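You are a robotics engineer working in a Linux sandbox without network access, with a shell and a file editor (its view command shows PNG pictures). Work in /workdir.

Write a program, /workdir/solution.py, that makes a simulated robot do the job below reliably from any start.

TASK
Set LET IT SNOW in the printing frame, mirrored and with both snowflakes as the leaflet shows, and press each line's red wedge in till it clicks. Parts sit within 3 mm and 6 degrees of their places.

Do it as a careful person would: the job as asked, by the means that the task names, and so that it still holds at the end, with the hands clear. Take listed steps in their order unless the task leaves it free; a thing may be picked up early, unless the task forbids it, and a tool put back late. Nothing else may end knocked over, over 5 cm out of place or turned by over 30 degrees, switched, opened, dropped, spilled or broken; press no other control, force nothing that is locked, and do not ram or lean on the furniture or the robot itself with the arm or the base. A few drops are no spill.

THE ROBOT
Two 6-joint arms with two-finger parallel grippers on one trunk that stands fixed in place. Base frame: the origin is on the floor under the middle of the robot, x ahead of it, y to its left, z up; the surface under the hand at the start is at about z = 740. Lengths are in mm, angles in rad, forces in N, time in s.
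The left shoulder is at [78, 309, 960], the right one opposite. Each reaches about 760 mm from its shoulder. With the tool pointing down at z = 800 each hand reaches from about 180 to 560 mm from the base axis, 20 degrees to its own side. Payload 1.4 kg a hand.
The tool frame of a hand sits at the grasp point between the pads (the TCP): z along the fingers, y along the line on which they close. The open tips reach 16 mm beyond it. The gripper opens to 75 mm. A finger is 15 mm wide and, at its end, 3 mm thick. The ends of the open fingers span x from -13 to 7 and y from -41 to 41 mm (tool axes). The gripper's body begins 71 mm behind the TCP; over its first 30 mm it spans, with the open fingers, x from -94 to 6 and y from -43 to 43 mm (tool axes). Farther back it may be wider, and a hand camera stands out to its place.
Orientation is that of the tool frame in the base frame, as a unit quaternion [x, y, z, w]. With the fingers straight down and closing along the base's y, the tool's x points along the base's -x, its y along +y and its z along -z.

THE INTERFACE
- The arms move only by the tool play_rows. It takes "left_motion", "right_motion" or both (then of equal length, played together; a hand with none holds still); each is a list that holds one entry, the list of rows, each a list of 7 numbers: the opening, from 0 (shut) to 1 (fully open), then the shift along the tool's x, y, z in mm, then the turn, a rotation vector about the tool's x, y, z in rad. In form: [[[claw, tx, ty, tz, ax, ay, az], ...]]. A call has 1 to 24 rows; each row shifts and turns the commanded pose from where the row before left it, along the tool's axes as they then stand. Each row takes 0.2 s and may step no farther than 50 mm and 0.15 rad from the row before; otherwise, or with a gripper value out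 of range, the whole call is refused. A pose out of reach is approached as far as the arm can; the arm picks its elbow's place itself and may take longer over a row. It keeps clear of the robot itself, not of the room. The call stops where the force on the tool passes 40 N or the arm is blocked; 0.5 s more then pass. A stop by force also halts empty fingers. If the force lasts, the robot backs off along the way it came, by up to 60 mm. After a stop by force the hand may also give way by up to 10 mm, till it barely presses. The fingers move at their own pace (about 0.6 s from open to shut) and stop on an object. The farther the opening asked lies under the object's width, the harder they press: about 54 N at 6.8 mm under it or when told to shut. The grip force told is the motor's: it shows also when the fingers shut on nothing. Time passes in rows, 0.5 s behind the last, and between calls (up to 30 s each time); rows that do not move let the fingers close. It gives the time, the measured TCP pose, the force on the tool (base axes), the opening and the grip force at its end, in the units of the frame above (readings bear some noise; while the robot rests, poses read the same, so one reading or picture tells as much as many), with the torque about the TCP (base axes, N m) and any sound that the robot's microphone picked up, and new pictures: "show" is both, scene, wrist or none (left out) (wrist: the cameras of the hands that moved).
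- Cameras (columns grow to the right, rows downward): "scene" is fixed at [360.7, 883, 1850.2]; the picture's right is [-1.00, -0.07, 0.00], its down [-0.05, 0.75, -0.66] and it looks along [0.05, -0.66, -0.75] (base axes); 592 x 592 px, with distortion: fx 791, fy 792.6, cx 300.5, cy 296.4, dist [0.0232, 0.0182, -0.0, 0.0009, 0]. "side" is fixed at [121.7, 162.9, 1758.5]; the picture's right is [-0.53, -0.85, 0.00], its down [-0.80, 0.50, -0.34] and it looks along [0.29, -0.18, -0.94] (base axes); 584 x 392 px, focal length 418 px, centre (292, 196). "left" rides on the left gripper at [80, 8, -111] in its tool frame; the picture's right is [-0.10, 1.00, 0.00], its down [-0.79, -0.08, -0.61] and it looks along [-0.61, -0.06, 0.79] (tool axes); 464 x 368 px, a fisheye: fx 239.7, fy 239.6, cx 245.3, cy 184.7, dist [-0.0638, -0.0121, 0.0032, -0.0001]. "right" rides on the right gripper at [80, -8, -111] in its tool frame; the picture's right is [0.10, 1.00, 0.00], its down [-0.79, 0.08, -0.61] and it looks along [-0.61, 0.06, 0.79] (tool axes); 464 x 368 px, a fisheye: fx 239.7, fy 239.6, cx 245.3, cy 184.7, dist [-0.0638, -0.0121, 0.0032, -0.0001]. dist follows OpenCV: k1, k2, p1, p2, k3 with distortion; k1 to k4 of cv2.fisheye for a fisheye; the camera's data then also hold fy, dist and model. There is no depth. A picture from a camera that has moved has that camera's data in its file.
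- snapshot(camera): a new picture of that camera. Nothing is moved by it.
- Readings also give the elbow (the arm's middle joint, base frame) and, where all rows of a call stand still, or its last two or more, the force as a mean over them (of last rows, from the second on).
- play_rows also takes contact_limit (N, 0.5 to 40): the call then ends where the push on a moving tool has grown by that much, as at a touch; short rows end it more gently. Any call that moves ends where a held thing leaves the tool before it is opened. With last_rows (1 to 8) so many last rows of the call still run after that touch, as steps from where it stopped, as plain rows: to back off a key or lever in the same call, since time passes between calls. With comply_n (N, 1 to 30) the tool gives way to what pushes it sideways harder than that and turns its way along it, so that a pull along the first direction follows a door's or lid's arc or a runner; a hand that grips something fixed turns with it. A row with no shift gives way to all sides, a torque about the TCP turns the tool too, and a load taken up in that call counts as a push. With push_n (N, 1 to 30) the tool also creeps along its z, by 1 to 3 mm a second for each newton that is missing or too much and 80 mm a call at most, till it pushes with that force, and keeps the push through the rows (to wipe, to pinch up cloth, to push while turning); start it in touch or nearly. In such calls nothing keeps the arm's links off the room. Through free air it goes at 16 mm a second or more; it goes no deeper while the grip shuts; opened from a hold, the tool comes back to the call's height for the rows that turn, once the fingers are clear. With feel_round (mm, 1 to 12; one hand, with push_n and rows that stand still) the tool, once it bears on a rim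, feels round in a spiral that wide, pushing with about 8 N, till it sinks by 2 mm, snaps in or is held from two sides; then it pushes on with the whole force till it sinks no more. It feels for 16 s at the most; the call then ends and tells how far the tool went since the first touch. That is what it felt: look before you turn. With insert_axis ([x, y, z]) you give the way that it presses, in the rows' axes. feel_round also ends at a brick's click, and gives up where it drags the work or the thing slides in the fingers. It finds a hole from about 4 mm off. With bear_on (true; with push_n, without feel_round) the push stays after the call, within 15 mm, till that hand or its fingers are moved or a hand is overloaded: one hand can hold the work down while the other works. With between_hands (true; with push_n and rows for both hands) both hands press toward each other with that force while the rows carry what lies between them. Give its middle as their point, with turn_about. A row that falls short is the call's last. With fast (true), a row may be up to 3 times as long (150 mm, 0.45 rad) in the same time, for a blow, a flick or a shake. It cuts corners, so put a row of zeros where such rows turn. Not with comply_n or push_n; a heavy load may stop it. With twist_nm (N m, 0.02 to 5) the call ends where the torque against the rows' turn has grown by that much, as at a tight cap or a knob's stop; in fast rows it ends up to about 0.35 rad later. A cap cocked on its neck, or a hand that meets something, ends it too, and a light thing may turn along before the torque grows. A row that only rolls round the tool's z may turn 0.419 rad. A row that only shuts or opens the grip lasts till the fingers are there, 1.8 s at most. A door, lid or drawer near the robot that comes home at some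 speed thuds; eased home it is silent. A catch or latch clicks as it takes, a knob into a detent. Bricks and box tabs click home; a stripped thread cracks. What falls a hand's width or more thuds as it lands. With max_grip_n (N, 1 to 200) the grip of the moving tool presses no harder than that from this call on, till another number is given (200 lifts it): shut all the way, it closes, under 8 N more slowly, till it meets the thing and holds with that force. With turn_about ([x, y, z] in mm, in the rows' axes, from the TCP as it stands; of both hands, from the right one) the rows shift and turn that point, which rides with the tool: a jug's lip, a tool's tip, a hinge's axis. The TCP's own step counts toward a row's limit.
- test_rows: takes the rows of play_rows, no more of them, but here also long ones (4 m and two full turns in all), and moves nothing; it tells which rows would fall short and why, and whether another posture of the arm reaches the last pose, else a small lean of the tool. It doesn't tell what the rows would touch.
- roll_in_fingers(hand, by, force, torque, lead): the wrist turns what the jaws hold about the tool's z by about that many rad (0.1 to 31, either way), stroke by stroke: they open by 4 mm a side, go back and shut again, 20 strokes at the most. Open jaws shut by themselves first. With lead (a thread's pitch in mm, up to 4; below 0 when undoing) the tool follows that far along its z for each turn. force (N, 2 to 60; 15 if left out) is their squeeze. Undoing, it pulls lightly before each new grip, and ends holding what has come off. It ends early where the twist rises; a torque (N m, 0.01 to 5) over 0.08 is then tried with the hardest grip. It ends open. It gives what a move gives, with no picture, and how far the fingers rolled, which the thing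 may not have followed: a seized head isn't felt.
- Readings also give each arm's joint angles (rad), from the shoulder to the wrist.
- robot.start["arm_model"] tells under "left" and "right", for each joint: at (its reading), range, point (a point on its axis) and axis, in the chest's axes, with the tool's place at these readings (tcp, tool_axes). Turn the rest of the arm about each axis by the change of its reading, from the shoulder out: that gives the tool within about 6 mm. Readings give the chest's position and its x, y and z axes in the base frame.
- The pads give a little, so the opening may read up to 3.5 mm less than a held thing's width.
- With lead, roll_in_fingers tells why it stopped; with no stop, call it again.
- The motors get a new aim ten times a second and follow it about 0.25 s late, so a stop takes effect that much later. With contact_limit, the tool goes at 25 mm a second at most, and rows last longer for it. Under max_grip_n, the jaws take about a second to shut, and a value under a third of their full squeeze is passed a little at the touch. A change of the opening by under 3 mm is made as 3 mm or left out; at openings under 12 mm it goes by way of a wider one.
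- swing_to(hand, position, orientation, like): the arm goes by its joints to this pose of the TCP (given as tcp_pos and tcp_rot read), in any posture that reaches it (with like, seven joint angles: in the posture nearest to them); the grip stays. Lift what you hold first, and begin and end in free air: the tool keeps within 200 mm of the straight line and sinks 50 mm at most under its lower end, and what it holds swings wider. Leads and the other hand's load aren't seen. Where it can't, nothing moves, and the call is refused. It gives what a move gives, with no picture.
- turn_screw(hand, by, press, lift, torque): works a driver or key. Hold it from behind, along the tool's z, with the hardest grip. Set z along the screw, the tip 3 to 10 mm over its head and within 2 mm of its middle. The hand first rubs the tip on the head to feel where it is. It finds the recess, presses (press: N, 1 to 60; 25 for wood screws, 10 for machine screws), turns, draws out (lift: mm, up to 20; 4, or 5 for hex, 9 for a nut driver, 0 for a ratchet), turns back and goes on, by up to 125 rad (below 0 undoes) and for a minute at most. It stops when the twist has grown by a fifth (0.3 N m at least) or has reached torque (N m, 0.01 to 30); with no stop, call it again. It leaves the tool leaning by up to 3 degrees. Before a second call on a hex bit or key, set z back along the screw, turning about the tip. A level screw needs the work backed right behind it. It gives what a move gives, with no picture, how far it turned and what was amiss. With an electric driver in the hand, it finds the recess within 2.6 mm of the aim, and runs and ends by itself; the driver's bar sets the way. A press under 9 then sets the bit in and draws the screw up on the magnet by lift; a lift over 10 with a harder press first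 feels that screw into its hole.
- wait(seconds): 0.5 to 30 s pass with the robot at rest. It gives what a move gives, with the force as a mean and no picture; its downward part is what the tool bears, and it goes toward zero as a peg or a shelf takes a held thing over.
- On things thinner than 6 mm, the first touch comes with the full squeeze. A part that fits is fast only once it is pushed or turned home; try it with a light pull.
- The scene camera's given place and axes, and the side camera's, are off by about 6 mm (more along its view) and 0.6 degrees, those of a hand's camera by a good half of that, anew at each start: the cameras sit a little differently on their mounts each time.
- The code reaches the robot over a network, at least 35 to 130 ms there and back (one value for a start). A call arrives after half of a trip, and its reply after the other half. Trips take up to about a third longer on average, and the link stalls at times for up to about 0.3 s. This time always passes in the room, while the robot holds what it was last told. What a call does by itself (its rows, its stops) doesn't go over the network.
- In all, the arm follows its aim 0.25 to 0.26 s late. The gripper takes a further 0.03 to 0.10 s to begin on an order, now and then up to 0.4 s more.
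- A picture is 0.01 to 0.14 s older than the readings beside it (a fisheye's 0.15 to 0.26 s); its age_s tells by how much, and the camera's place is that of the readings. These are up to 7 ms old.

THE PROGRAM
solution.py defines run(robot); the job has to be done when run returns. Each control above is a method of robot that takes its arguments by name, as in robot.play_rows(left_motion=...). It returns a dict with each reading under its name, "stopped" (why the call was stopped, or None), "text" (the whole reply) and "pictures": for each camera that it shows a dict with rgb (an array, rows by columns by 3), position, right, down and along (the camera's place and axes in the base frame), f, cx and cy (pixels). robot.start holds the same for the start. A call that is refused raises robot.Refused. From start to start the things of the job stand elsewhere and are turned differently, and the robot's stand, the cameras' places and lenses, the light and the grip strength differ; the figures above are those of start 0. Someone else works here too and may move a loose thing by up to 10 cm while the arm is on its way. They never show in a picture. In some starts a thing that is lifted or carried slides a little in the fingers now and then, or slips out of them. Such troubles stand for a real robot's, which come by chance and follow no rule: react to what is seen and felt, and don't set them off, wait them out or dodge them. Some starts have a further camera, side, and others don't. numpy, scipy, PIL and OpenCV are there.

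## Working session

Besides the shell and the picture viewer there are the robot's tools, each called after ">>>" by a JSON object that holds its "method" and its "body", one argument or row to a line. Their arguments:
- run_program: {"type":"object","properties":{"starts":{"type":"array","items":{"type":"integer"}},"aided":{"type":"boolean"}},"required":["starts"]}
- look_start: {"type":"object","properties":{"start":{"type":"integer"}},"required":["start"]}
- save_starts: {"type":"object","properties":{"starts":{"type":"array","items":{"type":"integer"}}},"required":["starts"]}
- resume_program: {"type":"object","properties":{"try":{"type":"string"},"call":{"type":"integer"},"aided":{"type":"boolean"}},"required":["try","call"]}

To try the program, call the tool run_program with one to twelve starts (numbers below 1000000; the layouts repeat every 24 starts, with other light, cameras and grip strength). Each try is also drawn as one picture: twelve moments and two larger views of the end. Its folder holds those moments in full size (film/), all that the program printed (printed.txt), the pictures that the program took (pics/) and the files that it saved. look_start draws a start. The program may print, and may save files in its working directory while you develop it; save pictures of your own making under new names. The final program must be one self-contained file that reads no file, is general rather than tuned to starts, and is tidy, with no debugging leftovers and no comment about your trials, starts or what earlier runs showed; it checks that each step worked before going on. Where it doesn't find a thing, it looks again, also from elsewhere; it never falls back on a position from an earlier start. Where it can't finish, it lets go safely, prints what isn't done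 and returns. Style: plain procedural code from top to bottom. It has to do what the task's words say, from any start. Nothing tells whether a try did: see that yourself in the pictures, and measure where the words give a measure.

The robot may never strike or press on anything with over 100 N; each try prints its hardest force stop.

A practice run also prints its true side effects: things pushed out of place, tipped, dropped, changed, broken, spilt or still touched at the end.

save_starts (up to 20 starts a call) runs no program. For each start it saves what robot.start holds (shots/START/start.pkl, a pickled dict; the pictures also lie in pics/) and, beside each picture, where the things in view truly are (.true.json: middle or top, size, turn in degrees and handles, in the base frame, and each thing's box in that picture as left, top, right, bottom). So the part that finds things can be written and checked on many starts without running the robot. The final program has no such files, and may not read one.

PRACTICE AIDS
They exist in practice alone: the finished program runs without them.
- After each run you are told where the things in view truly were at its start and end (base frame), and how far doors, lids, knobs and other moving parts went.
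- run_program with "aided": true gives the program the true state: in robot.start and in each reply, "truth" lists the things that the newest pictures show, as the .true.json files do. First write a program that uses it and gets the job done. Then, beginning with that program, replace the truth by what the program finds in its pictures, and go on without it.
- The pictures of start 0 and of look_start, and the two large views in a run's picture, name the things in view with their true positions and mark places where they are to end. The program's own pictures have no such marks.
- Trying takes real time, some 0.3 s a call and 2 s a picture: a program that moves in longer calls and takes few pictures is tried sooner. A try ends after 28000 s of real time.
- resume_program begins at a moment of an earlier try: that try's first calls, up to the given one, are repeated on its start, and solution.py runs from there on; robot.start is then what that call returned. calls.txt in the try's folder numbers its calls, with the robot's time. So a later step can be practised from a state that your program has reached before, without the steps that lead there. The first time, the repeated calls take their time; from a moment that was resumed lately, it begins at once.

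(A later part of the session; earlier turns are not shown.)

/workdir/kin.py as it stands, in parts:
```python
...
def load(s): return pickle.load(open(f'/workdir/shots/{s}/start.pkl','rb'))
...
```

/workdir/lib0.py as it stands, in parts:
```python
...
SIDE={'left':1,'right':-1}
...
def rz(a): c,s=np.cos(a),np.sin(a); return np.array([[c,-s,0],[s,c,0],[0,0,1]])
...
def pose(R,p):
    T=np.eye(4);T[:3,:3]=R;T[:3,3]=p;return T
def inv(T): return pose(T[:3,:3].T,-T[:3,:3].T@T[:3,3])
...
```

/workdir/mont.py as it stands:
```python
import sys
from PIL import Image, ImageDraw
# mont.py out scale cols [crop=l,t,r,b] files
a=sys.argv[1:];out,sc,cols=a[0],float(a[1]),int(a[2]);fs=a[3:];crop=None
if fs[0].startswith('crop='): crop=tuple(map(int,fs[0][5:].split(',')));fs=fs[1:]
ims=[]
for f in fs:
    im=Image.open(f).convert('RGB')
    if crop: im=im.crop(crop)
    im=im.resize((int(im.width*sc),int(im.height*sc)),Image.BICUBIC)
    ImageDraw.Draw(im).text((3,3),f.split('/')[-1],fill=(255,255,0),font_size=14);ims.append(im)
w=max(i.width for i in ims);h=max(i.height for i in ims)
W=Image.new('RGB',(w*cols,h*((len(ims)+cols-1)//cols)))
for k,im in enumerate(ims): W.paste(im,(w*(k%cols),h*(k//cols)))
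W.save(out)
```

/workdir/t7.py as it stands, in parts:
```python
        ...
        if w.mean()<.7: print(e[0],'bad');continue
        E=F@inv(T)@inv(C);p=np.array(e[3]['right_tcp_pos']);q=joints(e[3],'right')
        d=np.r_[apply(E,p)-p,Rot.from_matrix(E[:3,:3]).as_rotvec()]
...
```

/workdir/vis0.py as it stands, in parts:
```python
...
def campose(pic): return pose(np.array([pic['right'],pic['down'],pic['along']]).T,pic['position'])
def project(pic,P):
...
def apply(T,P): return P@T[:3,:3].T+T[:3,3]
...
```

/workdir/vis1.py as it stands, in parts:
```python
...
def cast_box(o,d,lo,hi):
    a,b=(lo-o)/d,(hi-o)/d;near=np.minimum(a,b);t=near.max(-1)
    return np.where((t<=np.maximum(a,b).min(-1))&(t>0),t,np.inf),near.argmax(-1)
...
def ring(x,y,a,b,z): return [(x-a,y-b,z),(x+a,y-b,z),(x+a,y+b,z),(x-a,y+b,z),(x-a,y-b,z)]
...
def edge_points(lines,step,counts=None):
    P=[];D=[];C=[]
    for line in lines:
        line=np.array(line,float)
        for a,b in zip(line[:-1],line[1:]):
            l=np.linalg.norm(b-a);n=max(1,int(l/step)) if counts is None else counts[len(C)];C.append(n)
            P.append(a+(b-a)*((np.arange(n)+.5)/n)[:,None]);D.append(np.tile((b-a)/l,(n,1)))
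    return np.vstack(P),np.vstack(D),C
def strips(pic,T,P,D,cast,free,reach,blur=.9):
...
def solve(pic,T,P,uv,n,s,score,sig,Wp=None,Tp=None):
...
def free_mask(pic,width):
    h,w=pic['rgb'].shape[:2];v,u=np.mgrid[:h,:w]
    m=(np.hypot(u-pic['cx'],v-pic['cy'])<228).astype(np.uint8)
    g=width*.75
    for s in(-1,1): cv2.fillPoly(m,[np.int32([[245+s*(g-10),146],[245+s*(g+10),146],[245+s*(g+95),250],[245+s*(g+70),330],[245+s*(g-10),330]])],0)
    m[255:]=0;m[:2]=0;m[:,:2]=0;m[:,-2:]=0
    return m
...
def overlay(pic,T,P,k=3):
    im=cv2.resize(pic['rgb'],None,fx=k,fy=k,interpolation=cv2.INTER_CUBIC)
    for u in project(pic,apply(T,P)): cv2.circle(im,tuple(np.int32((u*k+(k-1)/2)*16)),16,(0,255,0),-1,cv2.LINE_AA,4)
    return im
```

>>> {"method": "run_program", "body": {
  "starts": [2],
  "aided": true
}}

```text
start 2: the program ran to its end; ended at 108 s after 44 calls; force stops 0; side effects: none; picture: runs/007_start2/film.png
truly, at the start (base frame, mm): printing frame middle [356.0, 23.0, 748.0], turned 143.0 degrees; letter l block middle [454.0, -167.0, 756.0], turned -98.0 degrees; letter e block middle [420.0, 280.0, 756.0], turned 75.0 degrees; letter t block middle [380.0, -273.0, 756.0], turned -95.0 degrees; blank space block middle [345.0, 240.0, 754.0], turned -101.0 degrees; letter i block middle [496.0, 319.0, 756.0], turned -11.0 degrees; letter t block middle [385.0, -217.0, 756.0], turned -93.0 degrees; snowflake block middle [407.0, 225.0, 756.0], turned -105.0 degrees; letter s block middle [513.0, -229.0, 756.0], turned 82.0 degrees; letter n block middle [433.0, 334.0, 756.0], turned -106.0 degrees; letter o block middle [391.0, -161.0, 756.0], turned -97.0 degrees; letter w block middle [483.0, 265.0, 756.0], turned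 -13.0 degrees; snowflake block middle [449.0, -223.0, 756.0], turned -93.0 degrees; locking wedge middle [507.0, -285.0, 754.0], turned -96.0 degrees; locking wedge middle [358.0, 295.0, 754.0], turned -104.0 degrees; shallow type tray middle [449.0, -223.0, 744.0], turned -96.0 degrees
truly, at the end (base frame, mm): printing frame middle [356.0, 23.0, 748.0], turned 143.0 degrees; letter l block middle [454.0, -167.0, 756.0], turned -98.0 degrees; letter e block middle [420.0, 280.0, 756.0], turned 75.0 degrees; letter t block middle [380.0, -273.0, 756.0], turned -95.0 degrees; blank space block middle [345.0, 240.0, 754.0], turned -101.0 degrees; letter i block middle [496.0, 319.0, 756.0], turned -11.0 degrees; letter t block middle [385.0, -217.0, 756.0], turned -93.0 degrees; snowflake block middle [407.0, 225.0, 756.0], turned -105.0 degrees; letter s block middle [513.0, -229.0, 756.0], turned 82.0 degrees; letter n block middle [433.0, 334.0, 756.0], turned -106.0 degrees; letter o block middle [391.0, -161.0, 756.0], turned -97.0 degrees; letter w block middle [483.0, 265.0, 756.0], turned -13.0 degrees; snowflake block middle [449.0, -223.0, 756.0], turned -93.0 degrees; locking wedge middle [507.0, -285.0, 754.0], turned -96.0 degrees; locking wedge middle [358.0, 295.0, 754.0], turned -104.0 degrees; shallow type tray middle [420.0, 280.0, 744.0], turned -104.0 degrees
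t': 0, 'foot_top_z': [740.0, 749.0]}], 'pictures': {}}
[200, 130, 780] {'stopped': None, 'text': 'every row is in reach', 'every row is in reach': '', 'truth': [{'name': 'printing frame', 'centre': [356.0, 23.0, 748.0], 'size': [190.0, 115.0, 17.0], 'yaw': 143.0, 'tilt': 0, 'foot_top_z': [740.0, 757.0]}, {'name': 'letter l block', 'centre': [454.0, -167.0, 756.0], 'size': [16.0, 24.0, 23.0], 'yaw': -98.0, 'tilt': 0, 'foot_top_z': [744.0, 767.0]}, {'name': 'letter e block', 'centre': [420.0, 280.0, 756.0], 'size': [17.0, 24.0, 23.0], 'yaw': 75.0, 'tilt': 0, 'foot_top_z': [744.0, 767.0]}, {'name': 'letter t block', 'centre': [380.0, -273.0, 756.0], 'size': [18.0, 24.0, 23.0], 'yaw': -95.0, 'tilt': 0, 'foot_top_z': [744.0, 767.0]}, {'name': 'blank space block', 'centre': [345.0, 240.0, 754.0], 'size': [13.0, 24.0, 20.0], 'yaw': -101.0, 'tilt': 0, 'foot_top_z': [744.0, 763.0]}, {'name': 'letter i block', 'centre': [496.0, 319.0, 756.0], 'size': [12.0, 24.0, 23.0], 'yaw': -11.0, 'tilt': 0, 'foot_top_z': [744.0, 767.0]}, {'name': 'letter t block', 'centre': [385.0, -217.0, 756.0], 'size': [18.0, 24.0, 23.0], 'yaw': -93.0, 'tilt': 0, 'foot_top_z': [744.0, 767.0]}, {'name': 'snowflake block', 'centre': [407.0, 225.0, 756.0], 'size': [22.0, 24.0, 23.0], 'yaw': -105.0, 'tilt': 0, 'foot_top_z': [744.0, 767.0]}, {'name': 'letter s block', 'centre': [513.0, -229.0, 756.0], 'size': [18.0, 24.0, 23.0], 'yaw': 82.0, 'tilt': 0, 'foot_top_z': [744.0, 767.0]}, {'name': 'letter n block', 'centre': [433.0, 334.0, 756.0], 'size': [19.0, 24.0, 23.0], 'yaw': -106.0, 'tilt': 0, 'foot_top_z': [744.0, 767.0]}, {'name': 'letter o block', 'centre': [391.0, -161.0, 756.0], 'size': [20.0, 24.0, 23.0], 'yaw': -97.0, 'tilt': 0, 'foot_top_z': [744.0, 767.0]}, {'name': 'letter w block', 'centre': [483.0,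 265.0, 756.0], 'size': [26.0, 24.0, 23.0], 'yaw': -13.0, 'tilt': 0, 'foot_top_z': [744.0, 767.0]}, {'name': 'snowflake block', 'centre': [449.0, -223.0, 756.0], 'size': [22.0, 24.0, 23.0], 'yaw': -93.0, 'tilt': 0, 'foot_top_z': [744.0, 767.0]}, {'name': 'locking wedge', 'centre': [507.0, -285.0, 754.0], 'size': [14.0, 24.0, 20.0], 'yaw': -96.0, 'tilt': 0, 'foot_top_z': [744.0, 764.0]}, {'name': 'locking wedge', 'centre': [358.0, 295.0, 754.0], 'size': [14.0, 24.0, 20.0], 'yaw': -104.0, 'tilt': 0, 'foot_top_z': [744.0, 764.0]}, {'name': 'shallow type tray', 'centre': [420.0, 280.0, 744.0], 'size': [190.0, 210.0, 9.0], 'yaw': -104.0, 'tilt': 0, 'foot_top_z': [740.0, 749.0]}], 'pictures': {}}
```

View /workdir/v/a.png

```text
read_image /workdir/v/a.png failed: ret.returncode=1, ret.stderr=b'convert: the picture is 6480x640 pixels; each side may be at most 4096\n'
```

```bash
cd /workdir; cut -c1-260 runs/007_start2/printed.txt | grep -v "^left_\|^right_"; P=runs/007_start2/pics; ls $P | grep png | tr '\n' ' '; python3 mont.py v/b.png 2 2 $(ls $P/0[34]*right.png | tail -2); python3 -c "
from PIL import Image
W=Image.new('RGB',(1856,736+600))
W.paste(Image.open('v/b.png'),(0,0))
for i,(s,c) in enumerate([(21,(290,110,440,260)),(4,(400,50,550,200)),(10,(330,70,480,220))]): W.paste(Image.open(f'shots/{s}/pics/000_scene.png').crop(c).resize((600,600),Image.BICUBIC).point(lambda v:min(255,v*2)),(600*i,736))
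W.save('v/a.png')"
```

```text
clock: 102.7
r
[ 0.00056391  0.00429646  0.00328429 -0.00126328 -0.00032539 -0.00084136]
[200, 300, 800] {'stopped': None, 'text': "left hand would fall short: row 1 (row 1: the arm would meet the robot's body; short by 30.0 mm and 0.035 rad; no clear posture reaches the last pose from here; it does with the tool turned by [-0.262, 0.0, 0.0] rad a
[240, 300, 780] {'stopped': None, 'text': 'every row is in reach', 'every row is in reach': '', 'truth': [{'name': 'printing frame', 'centre': [356.0, 23.0, 748.0], 'size': [190.0, 115.0, 17.0], 'yaw': 143.0, 'tilt': 0, 'foot_top_z': [740.0, 757.0]}, {'name': 
[240, 200, 780] {'stopped': None, 'text': 'every row is in reach', 'every row is in reach': '', 'truth': [{'name': 'printing frame', 'centre': [356.0, 23.0, 748.0], 'size': [190.0, 115.0, 17.0], 'yaw': 143.0, 'tilt': 0, 'foot_top_z': [740.0, 757.0]}, {'name': 
[200, 130, 780] {'stopped': None, 'text': 'every row is in reach', 'every row is in reach': '', 'truth': [{'name': 'printing frame', 'centre': [356.0, 23.0, 748.0], 'size': [190.0, 115.0, 17.0], 'yaw': 143.0, 'tilt': 0, 'foot_top_z': [740.0, 757.0]}, {'name': 
000_left.png 000_right.png 000_scene.png 000_side.png 002_right.png 004_right.png 005_right.png 006_right.png 008_right.png 009_right.png 010_right.png 011_right.png 013_right.png 014_right.png 016_right.png 017_right.png 019_right.png 021_right.png 022_right.png 025_left.png 026_left.png 028_left.png 029_left.png 030_left.png 031_left.png 033_left.png 034_left.png 036_left.png 037_left.png 039_left.png 040_left.png 041_left.png 043_left.png 044_left.png 052_right.png 053_right.png ls: cannot access 'runs/007_start2/pics/0[34]*right.png': No such file or directory
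Traceback (most recent call last):
  File "/workdir/mont.py", line 5, in <module>
    if fs[0].startswith('crop='): crop=tuple(map(int,fs[0][5:].split(',')));fs=fs[1:]
       ~~^^^
IndexError: list index out of range
```

View /workdir/v/a.png

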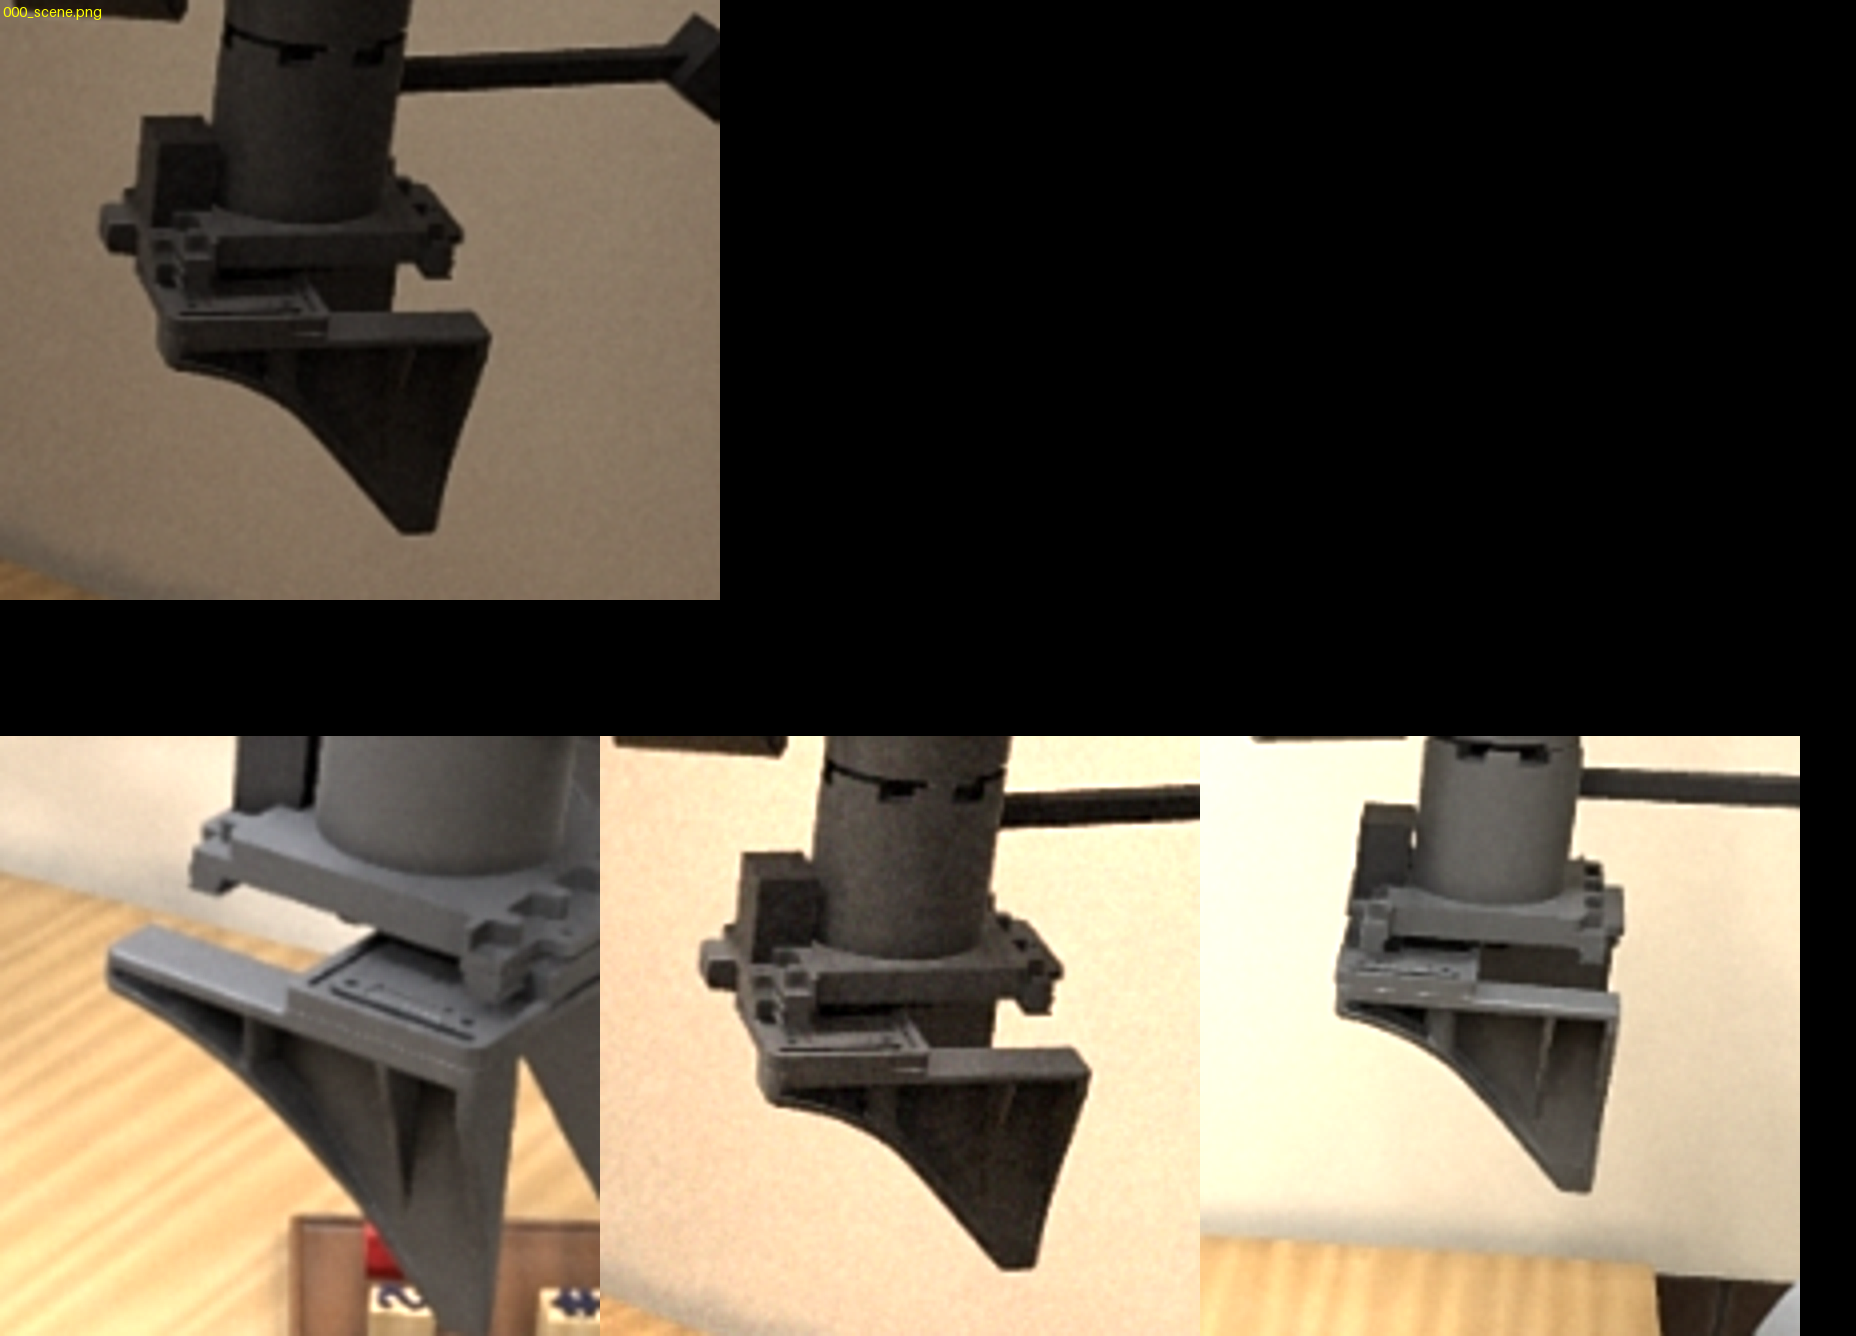

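```bash
cd /workdir; P=runs/007_start2/pics; python3 mont.py v/a.png 2 2 crop=0,0,464,280 $P/052_right.png $P/053_right.png $P/010_right.png $P/011_right.png $P/033_left.png $P/040_left.png
```

```text
(no output)
```

View /workdir/v/a.png

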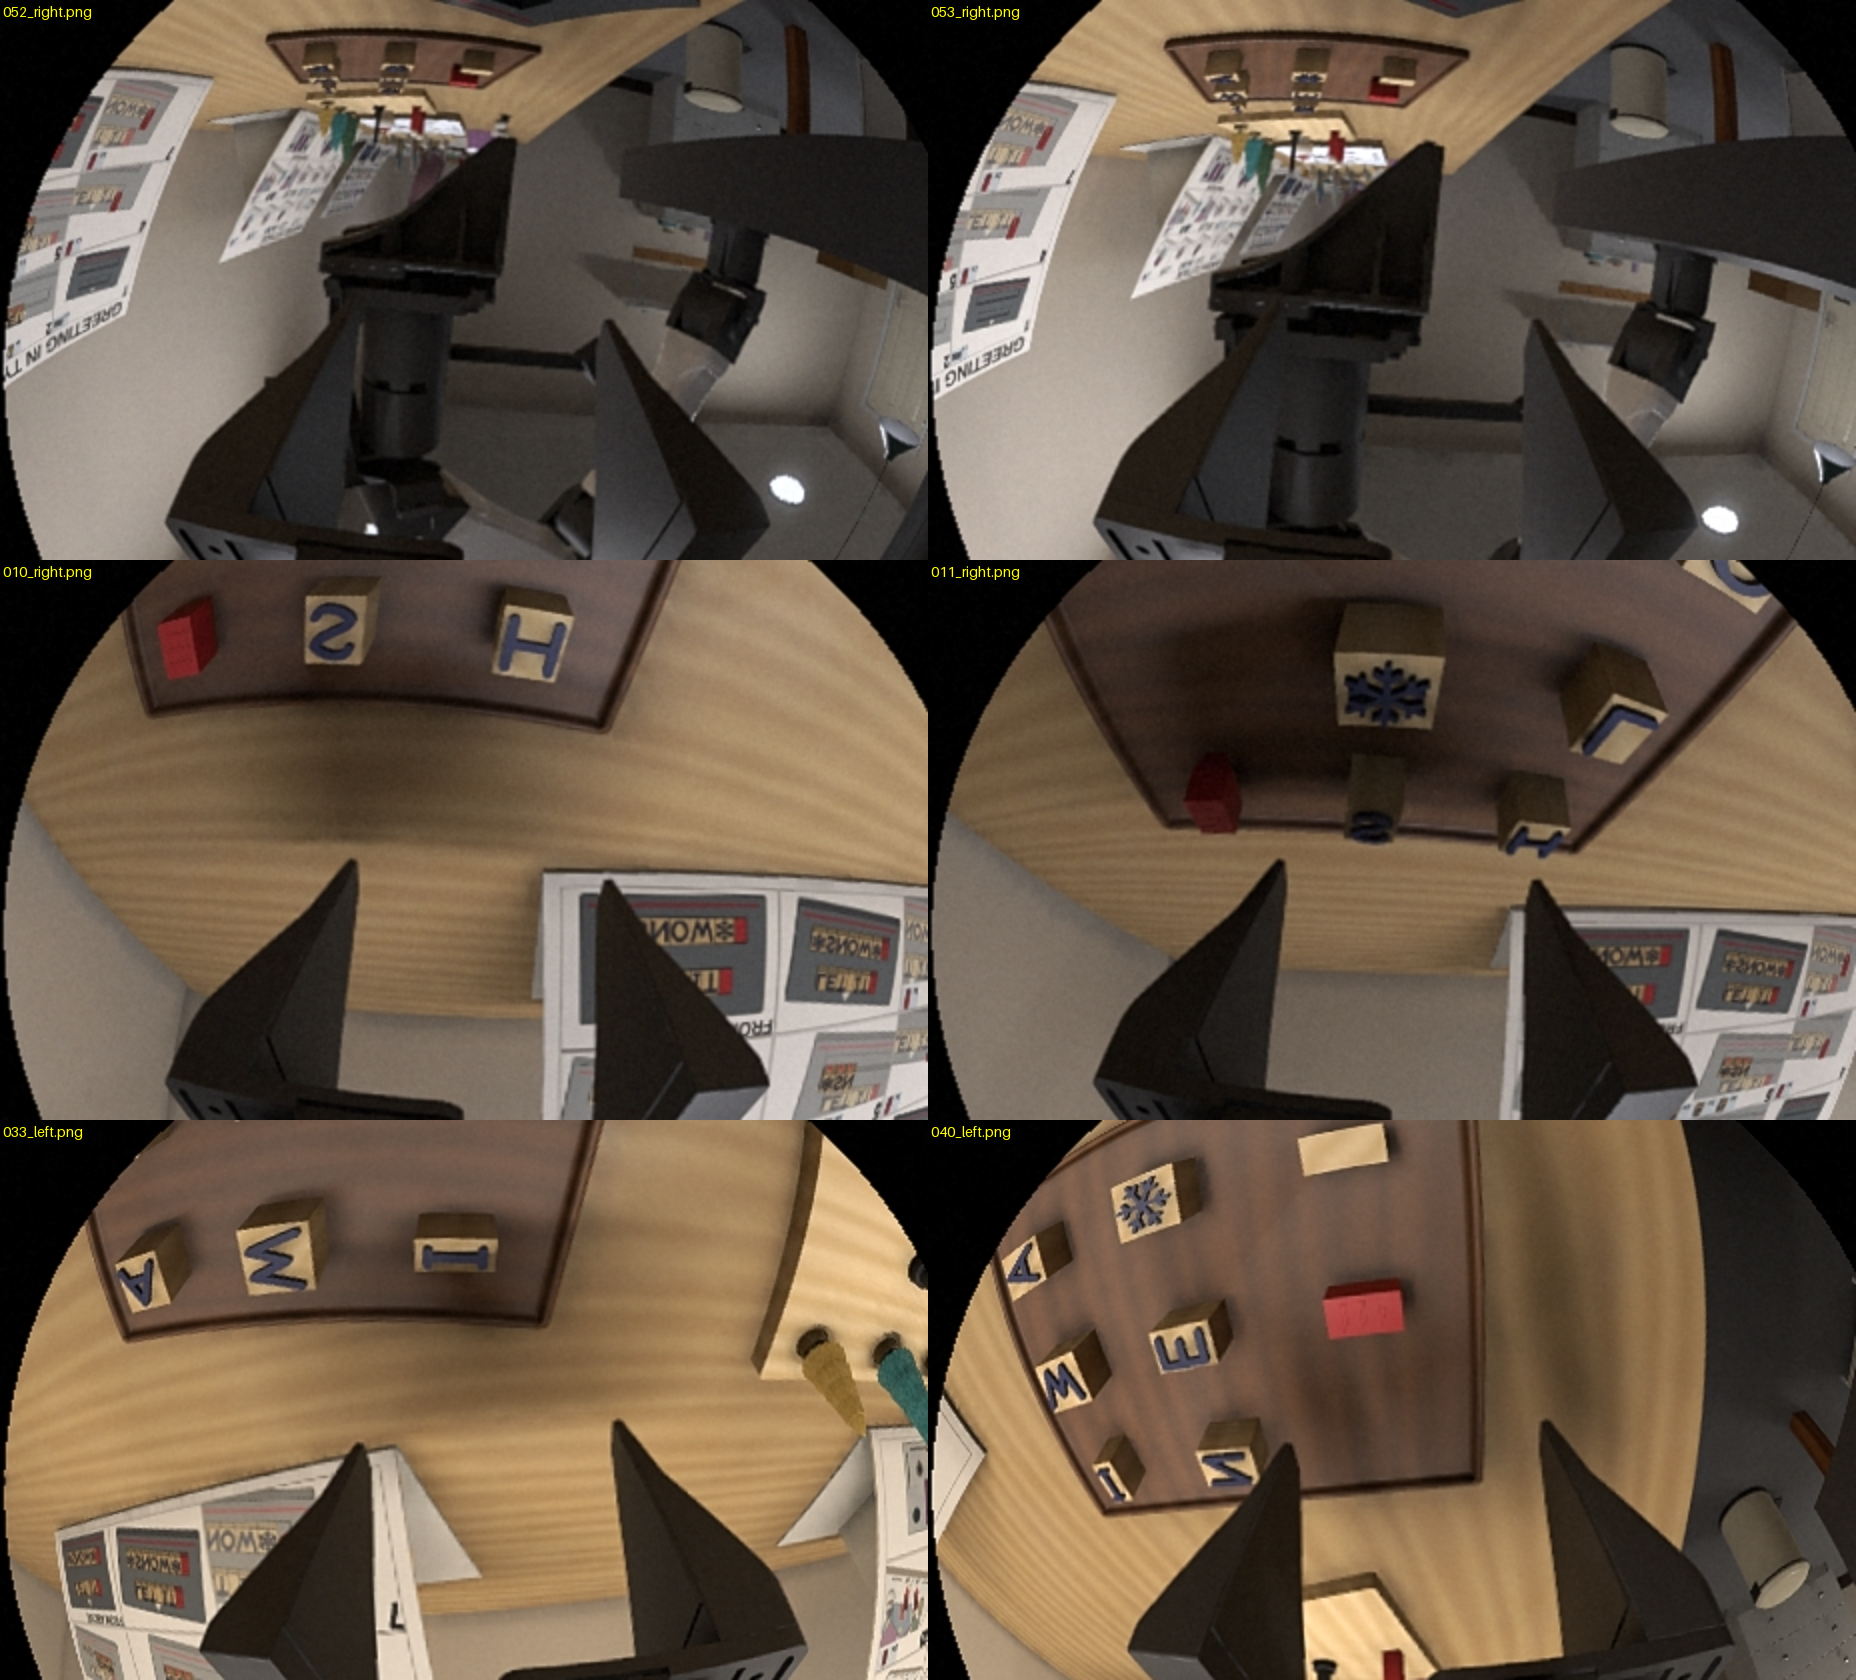

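```bash
cd /workdir; cat > t10.py <<'E'
from vis1 import *
from PIL import Image
np.set_printoptions(precision=2,suppress=True,linewidth=170)
g=dict(L=95,W=105,H=9,t=4,fl=5)
def tray_cast(o,d,g):
    t,ax=cast_box(o,d,np.array([-g['L'],-g['W'],-g['H']]),np.array([g['L'],g['W'],0]))
    hit=np.isfinite(t);lab=np.where(hit,1+ax,0);p=o+d*np.where(hit,t,0)[...,None];top=lab==3
    a,b=g['L']-g['t'],g['W']-g['t'];m=top&(abs(p[...,0])<a)&(abs(p[...,1])<b)
    far=np.maximum(([-a,-b,-g['fl']]-o)/d[m],([a,b,1]-o)/d[m]);t[m]=far.min(-1);lab[m]=np.where(far.argmin(-1)==2,7,6)
    return t,lab
def lines(g): return [ring(0,0,g['L'],g['W'],0),ring(0,0,g['L'],g['W'],-g['H']),ring(0,0,g['L']-g['t'],g['W']-g['t'],0),ring(0,0,g['L']-g['t'],g['W']-g['t'],-g['fl'])]
L=pickle.load(open('runs/007_start2/log.pkl','rb'));V=[];Es={h:np.eye(4) for h in SIDE}
TR={'right':pose(rz(np.radians(-96)),[449,-223,749]),'left':pose(rz(np.radians(-104)),[420,280,749])}
P,D,C=edge_points(lines(g),4);ims=[]
for e in L:
    if e[0]!='view': continue
    h=e[1];pic=e[3]['pictures'][h];T=inv(Es[h]@campose(pic))@TR[h];free=free_mask(pic,75)
    for r in(24,16,8,4,2):
        idx,uv,n,s,score=strips(pic,T,P,D,lambda o,d:tray_cast(o,d,g),free,r)
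        T,res,w=solve(pic,T,P[idx],uv,n,s,score,np.geomspace(r*.7,max(r*.2,.8),8))
    E=TR[h]@inv(T)@inv(campose(pic));p=np.array(e[3][h+'_tcp_pos']);d=apply(E,p)-p
    print(h,len(w),round(w.mean(),2),round(np.sqrt((res**2*w).sum()/w.sum()),2),d,np.degrees(Rot.from_matrix(E[:3,:3]).as_rotvec()))
    if np.abs(d).max()<15 and len(w)>250: Es[h]=E
    V.append((h,pic,TR[h]@inv(T),campose(pic)));ims.append(overlay(pic,T,P[idx],1)[:250])
pickle.dump(V,open('v/trayviews.pkl','wb'))
ims+=[ims[0]*0]*2
Image.fromarray(np.vstack([np.hstack(ims[i*4:i*4+4]) for i in range(8)])).save('v/a.png')
# wedge zooms
Z=[]
for h,pic,C,_ in V:
    u=project(pic,apply(inv(C),np.array([507,-285,754.] if h=='right' else [358,295,754.])))
    if 25<u[0]<440 and 20<u[1]<200: Z.append(cv2.resize(cv2.getRectSubPix(pic['rgb'],(56,56),tuple(u)),None,fx=5,fy=5,interpolation=cv2.INTER_CUBIC))
Z+=[Z[0]*0]*18
Image.fromarray((255*(np.vstack([np.hstack(Z[i*6:i*6+6]) for i in range(3)])/255)**.7).astype(np.uint8)).save('v/b.png')
E
python3 t10.py
```

```text
right 461 0.91 0.24 [14.19  6.25 -2.71] [-1.08  2.67 -3.47]
right 356 0.79 0.32 [-1.87  5.19 -1.26] [-0.2   0.14 -2.87]
right 342 0.91 0.24 [3.98 3.96 0.31] [-0.28  0.48 -3.63]
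right 311 0.92 0.24 [1.69 6.   1.36] [ 0.33  0.01 -3.36]
right 282 0.83 0.34 [12.32 -1.54 -6.65] [ 3.39  2.4  -0.84]
right 256 0.84 0.33 [1.41 4.08 0.37] [ 0.71 -0.68 -3.13]
right 214 0.9 0.29 [-0.77  7.34  1.42] [-1.47 -4.36 -4.42]
right 314 0.87 0.39 [-0.93  4.72  0.6 ] [ 1.62  0.59 -2.75]
right 209 0.86 0.4 [1.44 4.75 4.03] [ 1.54 -1.6  -2.82]
right 322 0.95 0.25 [-4.08  0.01 -1.1 ] [-0.91  0.07 -3.89]
right 310 0.94 0.32 [-1.    2.28 -0.32] [-1.01  0.33 -2.97]
right 312 0.89 0.28 [-8.6  -2.47  0.07] [-1.03  0.63 -3.24]
right 447 0.59 0.42 [-10.95  43.98  43.83] [-2.23  6.35 -4.65]
right 390 0.66 0.38 [-3.03 22.36 21.96] [-1.81 -0.02 -3.1 ]
right 362 0.76 0.35 [-34.86 -10.13  28.07] [ 13.64 -15.02   4.86]
left 457 0.92 0.28 [15.05 -1.9  -5.95] [ 0.12  3.87 -2.56]
left 348 0.89 0.3 [-0.14  0.35 -4.23] [ 0.29  1.35 -2.33]
left 339 0.92 0.34 [11.87  2.68 -7.1 ] [-2.31  2.33 -2.81]
left 317 0.95 0.27 [ 4.34  2.68 -4.06] [-0.69  1.01 -3.12]
left 306 0.95 0.31 [ 2.34 -0.73 -3.41] [ 0.54  1.04 -2.69]
left 253 0.92 0.35 [ 2.39 -2.94 -3.25] [ 0.61  0.94 -2.35]
left 247 0.89 0.36 [ 17.92 -62.07   3.59] [33.08 19.52 10.34]
left 302 0.89 0.43 [-0.1   1.43 -5.92] [ 1.08  0.98 -2.71]
left 205 0.91 0.39 [  6.04 -12.79  -0.58] [7.41 4.66 2.74]
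left 288 0.93 0.25 [ 0.52  0.31 -5.69] [-1.15  0.95 -3.28]
left 312 0.92 0.33 [ 5.48  5.38 -8.19] [-1.62  2.95 -1.24]
left 313 0.87 0.28 [-4.39  0.7  -4.32] [-1.55  1.18 -2.89]
left 326 0.82 0.28 [ 0.01 -2.45 -5.93] [-0.16 -0.4  -1.  ]
left 335 0.94 0.26 [ 3.84 -4.14 -4.56] [-0.74 -0.47 -2.62]
left 574 0.69 0.3 [-480.16  113.05   74.72] [ 10.23 -52.22  22.77]
```

View /workdir/v/b.png

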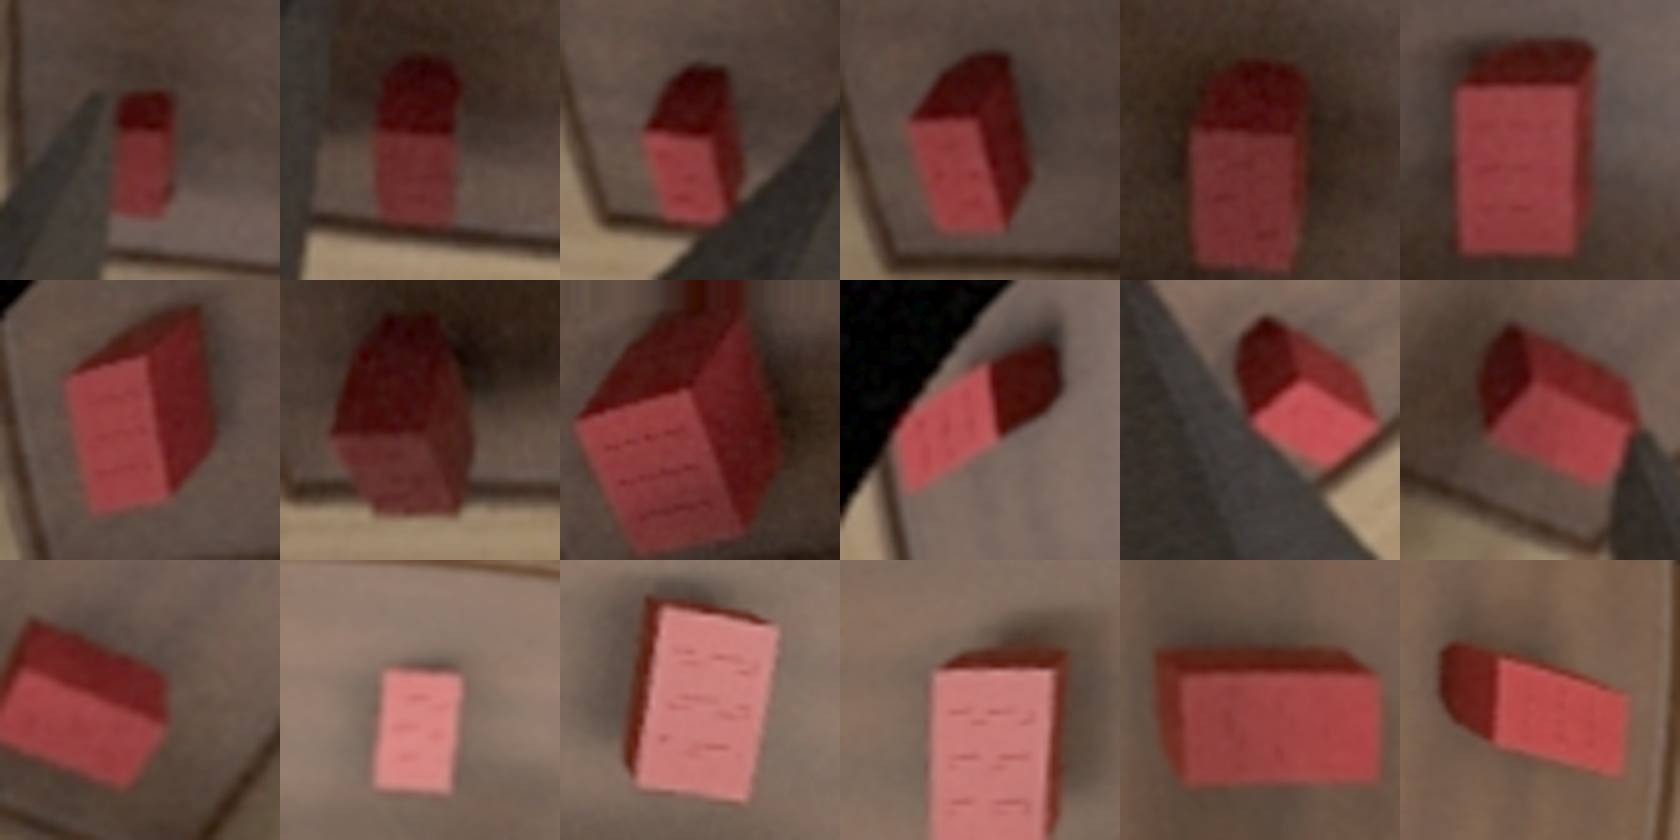

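```bash
cd /workdir; ls; ls runs; cat lib0.py; cat vis0.py
```

```text
body.py
kin.py
lib0.py
mont.py
pics
plot.py
runs
shots
solution.py
start0
summ.py
t1.py
t10.py
t2.py
t3.py
t4.py
t5.py
t6.py
t7.py
t8.py
t9.py
v
vis0.py
vis1.py
003_start3
004_start19
004_start6
005_start19
005_start6
006_start3
007_start2
import numpy as np, pickle, cv2
from scipy.spatial.transform import Rotation as Rot
SIDE={'left':1,'right':-1}
def rx(a): c,s=np.cos(a),np.sin(a); return np.array([[1,0,0],[0,c,-s],[0,s,c]])
def ry(a): c,s=np.cos(a),np.sin(a); return np.array([[c,0,s],[0,1,0],[-s,0,c]])
def rz(a): c,s=np.cos(a),np.sin(a); return np.array([[c,-s,0],[s,c,0],[0,0,1]])
DOWN=np.diag([-1.,1,-1])
def pose(R,p):
    T=np.eye(4);T[:3,:3]=R;T[:3,3]=p;return T
def inv(T): return pose(T[:3,:3].T,-T[:3,:3].T@T[:3,3])
def fk(h,q):
    R=rz(q[0]);p=np.array([60.,300*SIDE[h],960])+R@[20,0,0]
    R=R@ry(q[1]);p=p+R@[0,0,264]
    R=R@ry(q[2]-np.pi/2);p=p+R@[245,0,60]
    R=R@ry(q[3]-np.pi/2);p=p+R@[0,0,-74]
    R=R@rx(q[4])@rz(q[5])@DOWN
    return pose(R,p+R@[44,0,166.27])
def ik(h,T):
    R=T[:3,:3];w=T[:3,3]-R@[44,0,166.27]-[60.,300*SIDE[h],960]
    q0=np.arctan2(w[1],w[0]);M=rz(-q0)@R@DOWN
    q4=-np.arcsin(M[1,2]);phi=np.arctan2(M[0,2],M[2,2]);q5=np.arctan2(M[1,0],M[1,1])
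    r=np.hypot(w[0],w[1])-20+74*np.sin(phi);z=w[2]+74*np.cos(phi)
    a,b=264,np.hypot(245,60);d=np.hypot(r,z)
    if d>a+b: return None
    q1=np.arctan2(r,z)-np.arccos((a*a+d*d-b*b)/(2*a*d))
    q2=np.pi-np.arccos((a*a+b*b-d*d)/(2*a*b))+np.arctan2(60,245)
    return np.array([q0,q1,q2,phi+np.pi-q1-q2,q4,q5])
def joints(r,h):
    j=r[h+'_joint angles'];s=SIDE[h]
    return np.array([-s*j[0],j[1],j[3],j[4],s*(j[5]-np.pi/2),s*j[6]])
def tcp(r,h): return pose(Rot.from_quat(r[h+'_tcp_rot']).as_matrix(),r[h+'_tcp_pos'])
def down(p,yaw,tilt=0): return pose(rz(np.radians(yaw))@ry(-np.radians(tilt))@DOWN,p)
def rel(A,B):
    D=inv(A)@B
    return [float(x) for x in (*D[:3,3],*Rot.from_matrix(D[:3,:3]).as_rotvec())]
def jac(h,q):
    T=fk(h,q);J=np.zeros((6,6))
    for i in range(6):
        d=np.zeros(6);d[i]=1e-5;U=fk(h,q+d)
        J[:3,i]=(U[:3,3]-T[:3,3])/1e-5;J[3:,i]=Rot.from_matrix(U[:3,:3]@T[:3,:3].T).as_rotvec()/1e-5
    return J
from lib0 import *
def campose(pic): return pose(np.array([pic['right'],pic['down'],pic['along']]).T,pic['position'])
def project(pic,P):
    x,y,z=P[...,0],P[...,1],P[...,2]
    if pic.get('model')=='fisheye':
        r=np.hypot(x,y)+1e-9;t=np.arctan2(r,z);k=pic['dist'];t2=t*t
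        s=t*(1+t2*(k[0]+t2*(k[1]+t2*(k[2]+t2*k[3]))))/r;a,b=x*s,y*s
    else:
        a,b=x/z,y/z
        if 'dist' in pic:
            k=pic['dist'];r2=a*a+b*b;g=1+r2*(k[0]+r2*(k[1]+r2*k[4]))
            a,b=a*g+2*k[2]*a*b+k[3]*(r2+2*a*a),b*g+k[2]*(r2+2*b*b)+2*k[3]*a*b
    return np.stack([pic['cx']+pic['f']*a,pic['cy']+pic.get('fy',pic['f'])*b],-1)
def unproject(pic,uv):
    uv=np.asarray(uv,float);a=(uv[...,0]-pic['cx'])/pic['f'];b=(uv[...,1]-pic['cy'])/pic.get('fy',pic['f'])
    d=np.hypot(a,b)+1e-9;t=d.copy();k=pic['dist']
    for _ in range(20): t2=t*t;t=d/(1+t2*(k[0]+t2*(k[1]+t2*(k[2]+t2*k[3]))))
    return np.stack([a/d*np.sin(t),b/d*np.sin(t),np.cos(t)],-1)
def apply(T,P): return P@T[:3,:3].T+T[:3,3]
def sample(img,uv):
    return cv2.remap(img,uv[...,0].astype(np.float32),uv[...,1].astype(np.float32),cv2.INTER_CUBIC)
def rectify(pic,T,x0,x1,y0,y1,z,res):
    X,Y=np.meshgrid(np.arange(x0,x1+1e-6,res),np.arange(y1,y0-1e-6,-res))
    return sample(pic['rgb'],project(pic,apply(T,np.stack([X,Y,X*0+z],-1))))
def twist(d): return pose(Rot.from_rotvec(d[3:]).as_matrix(),d[:3])
```

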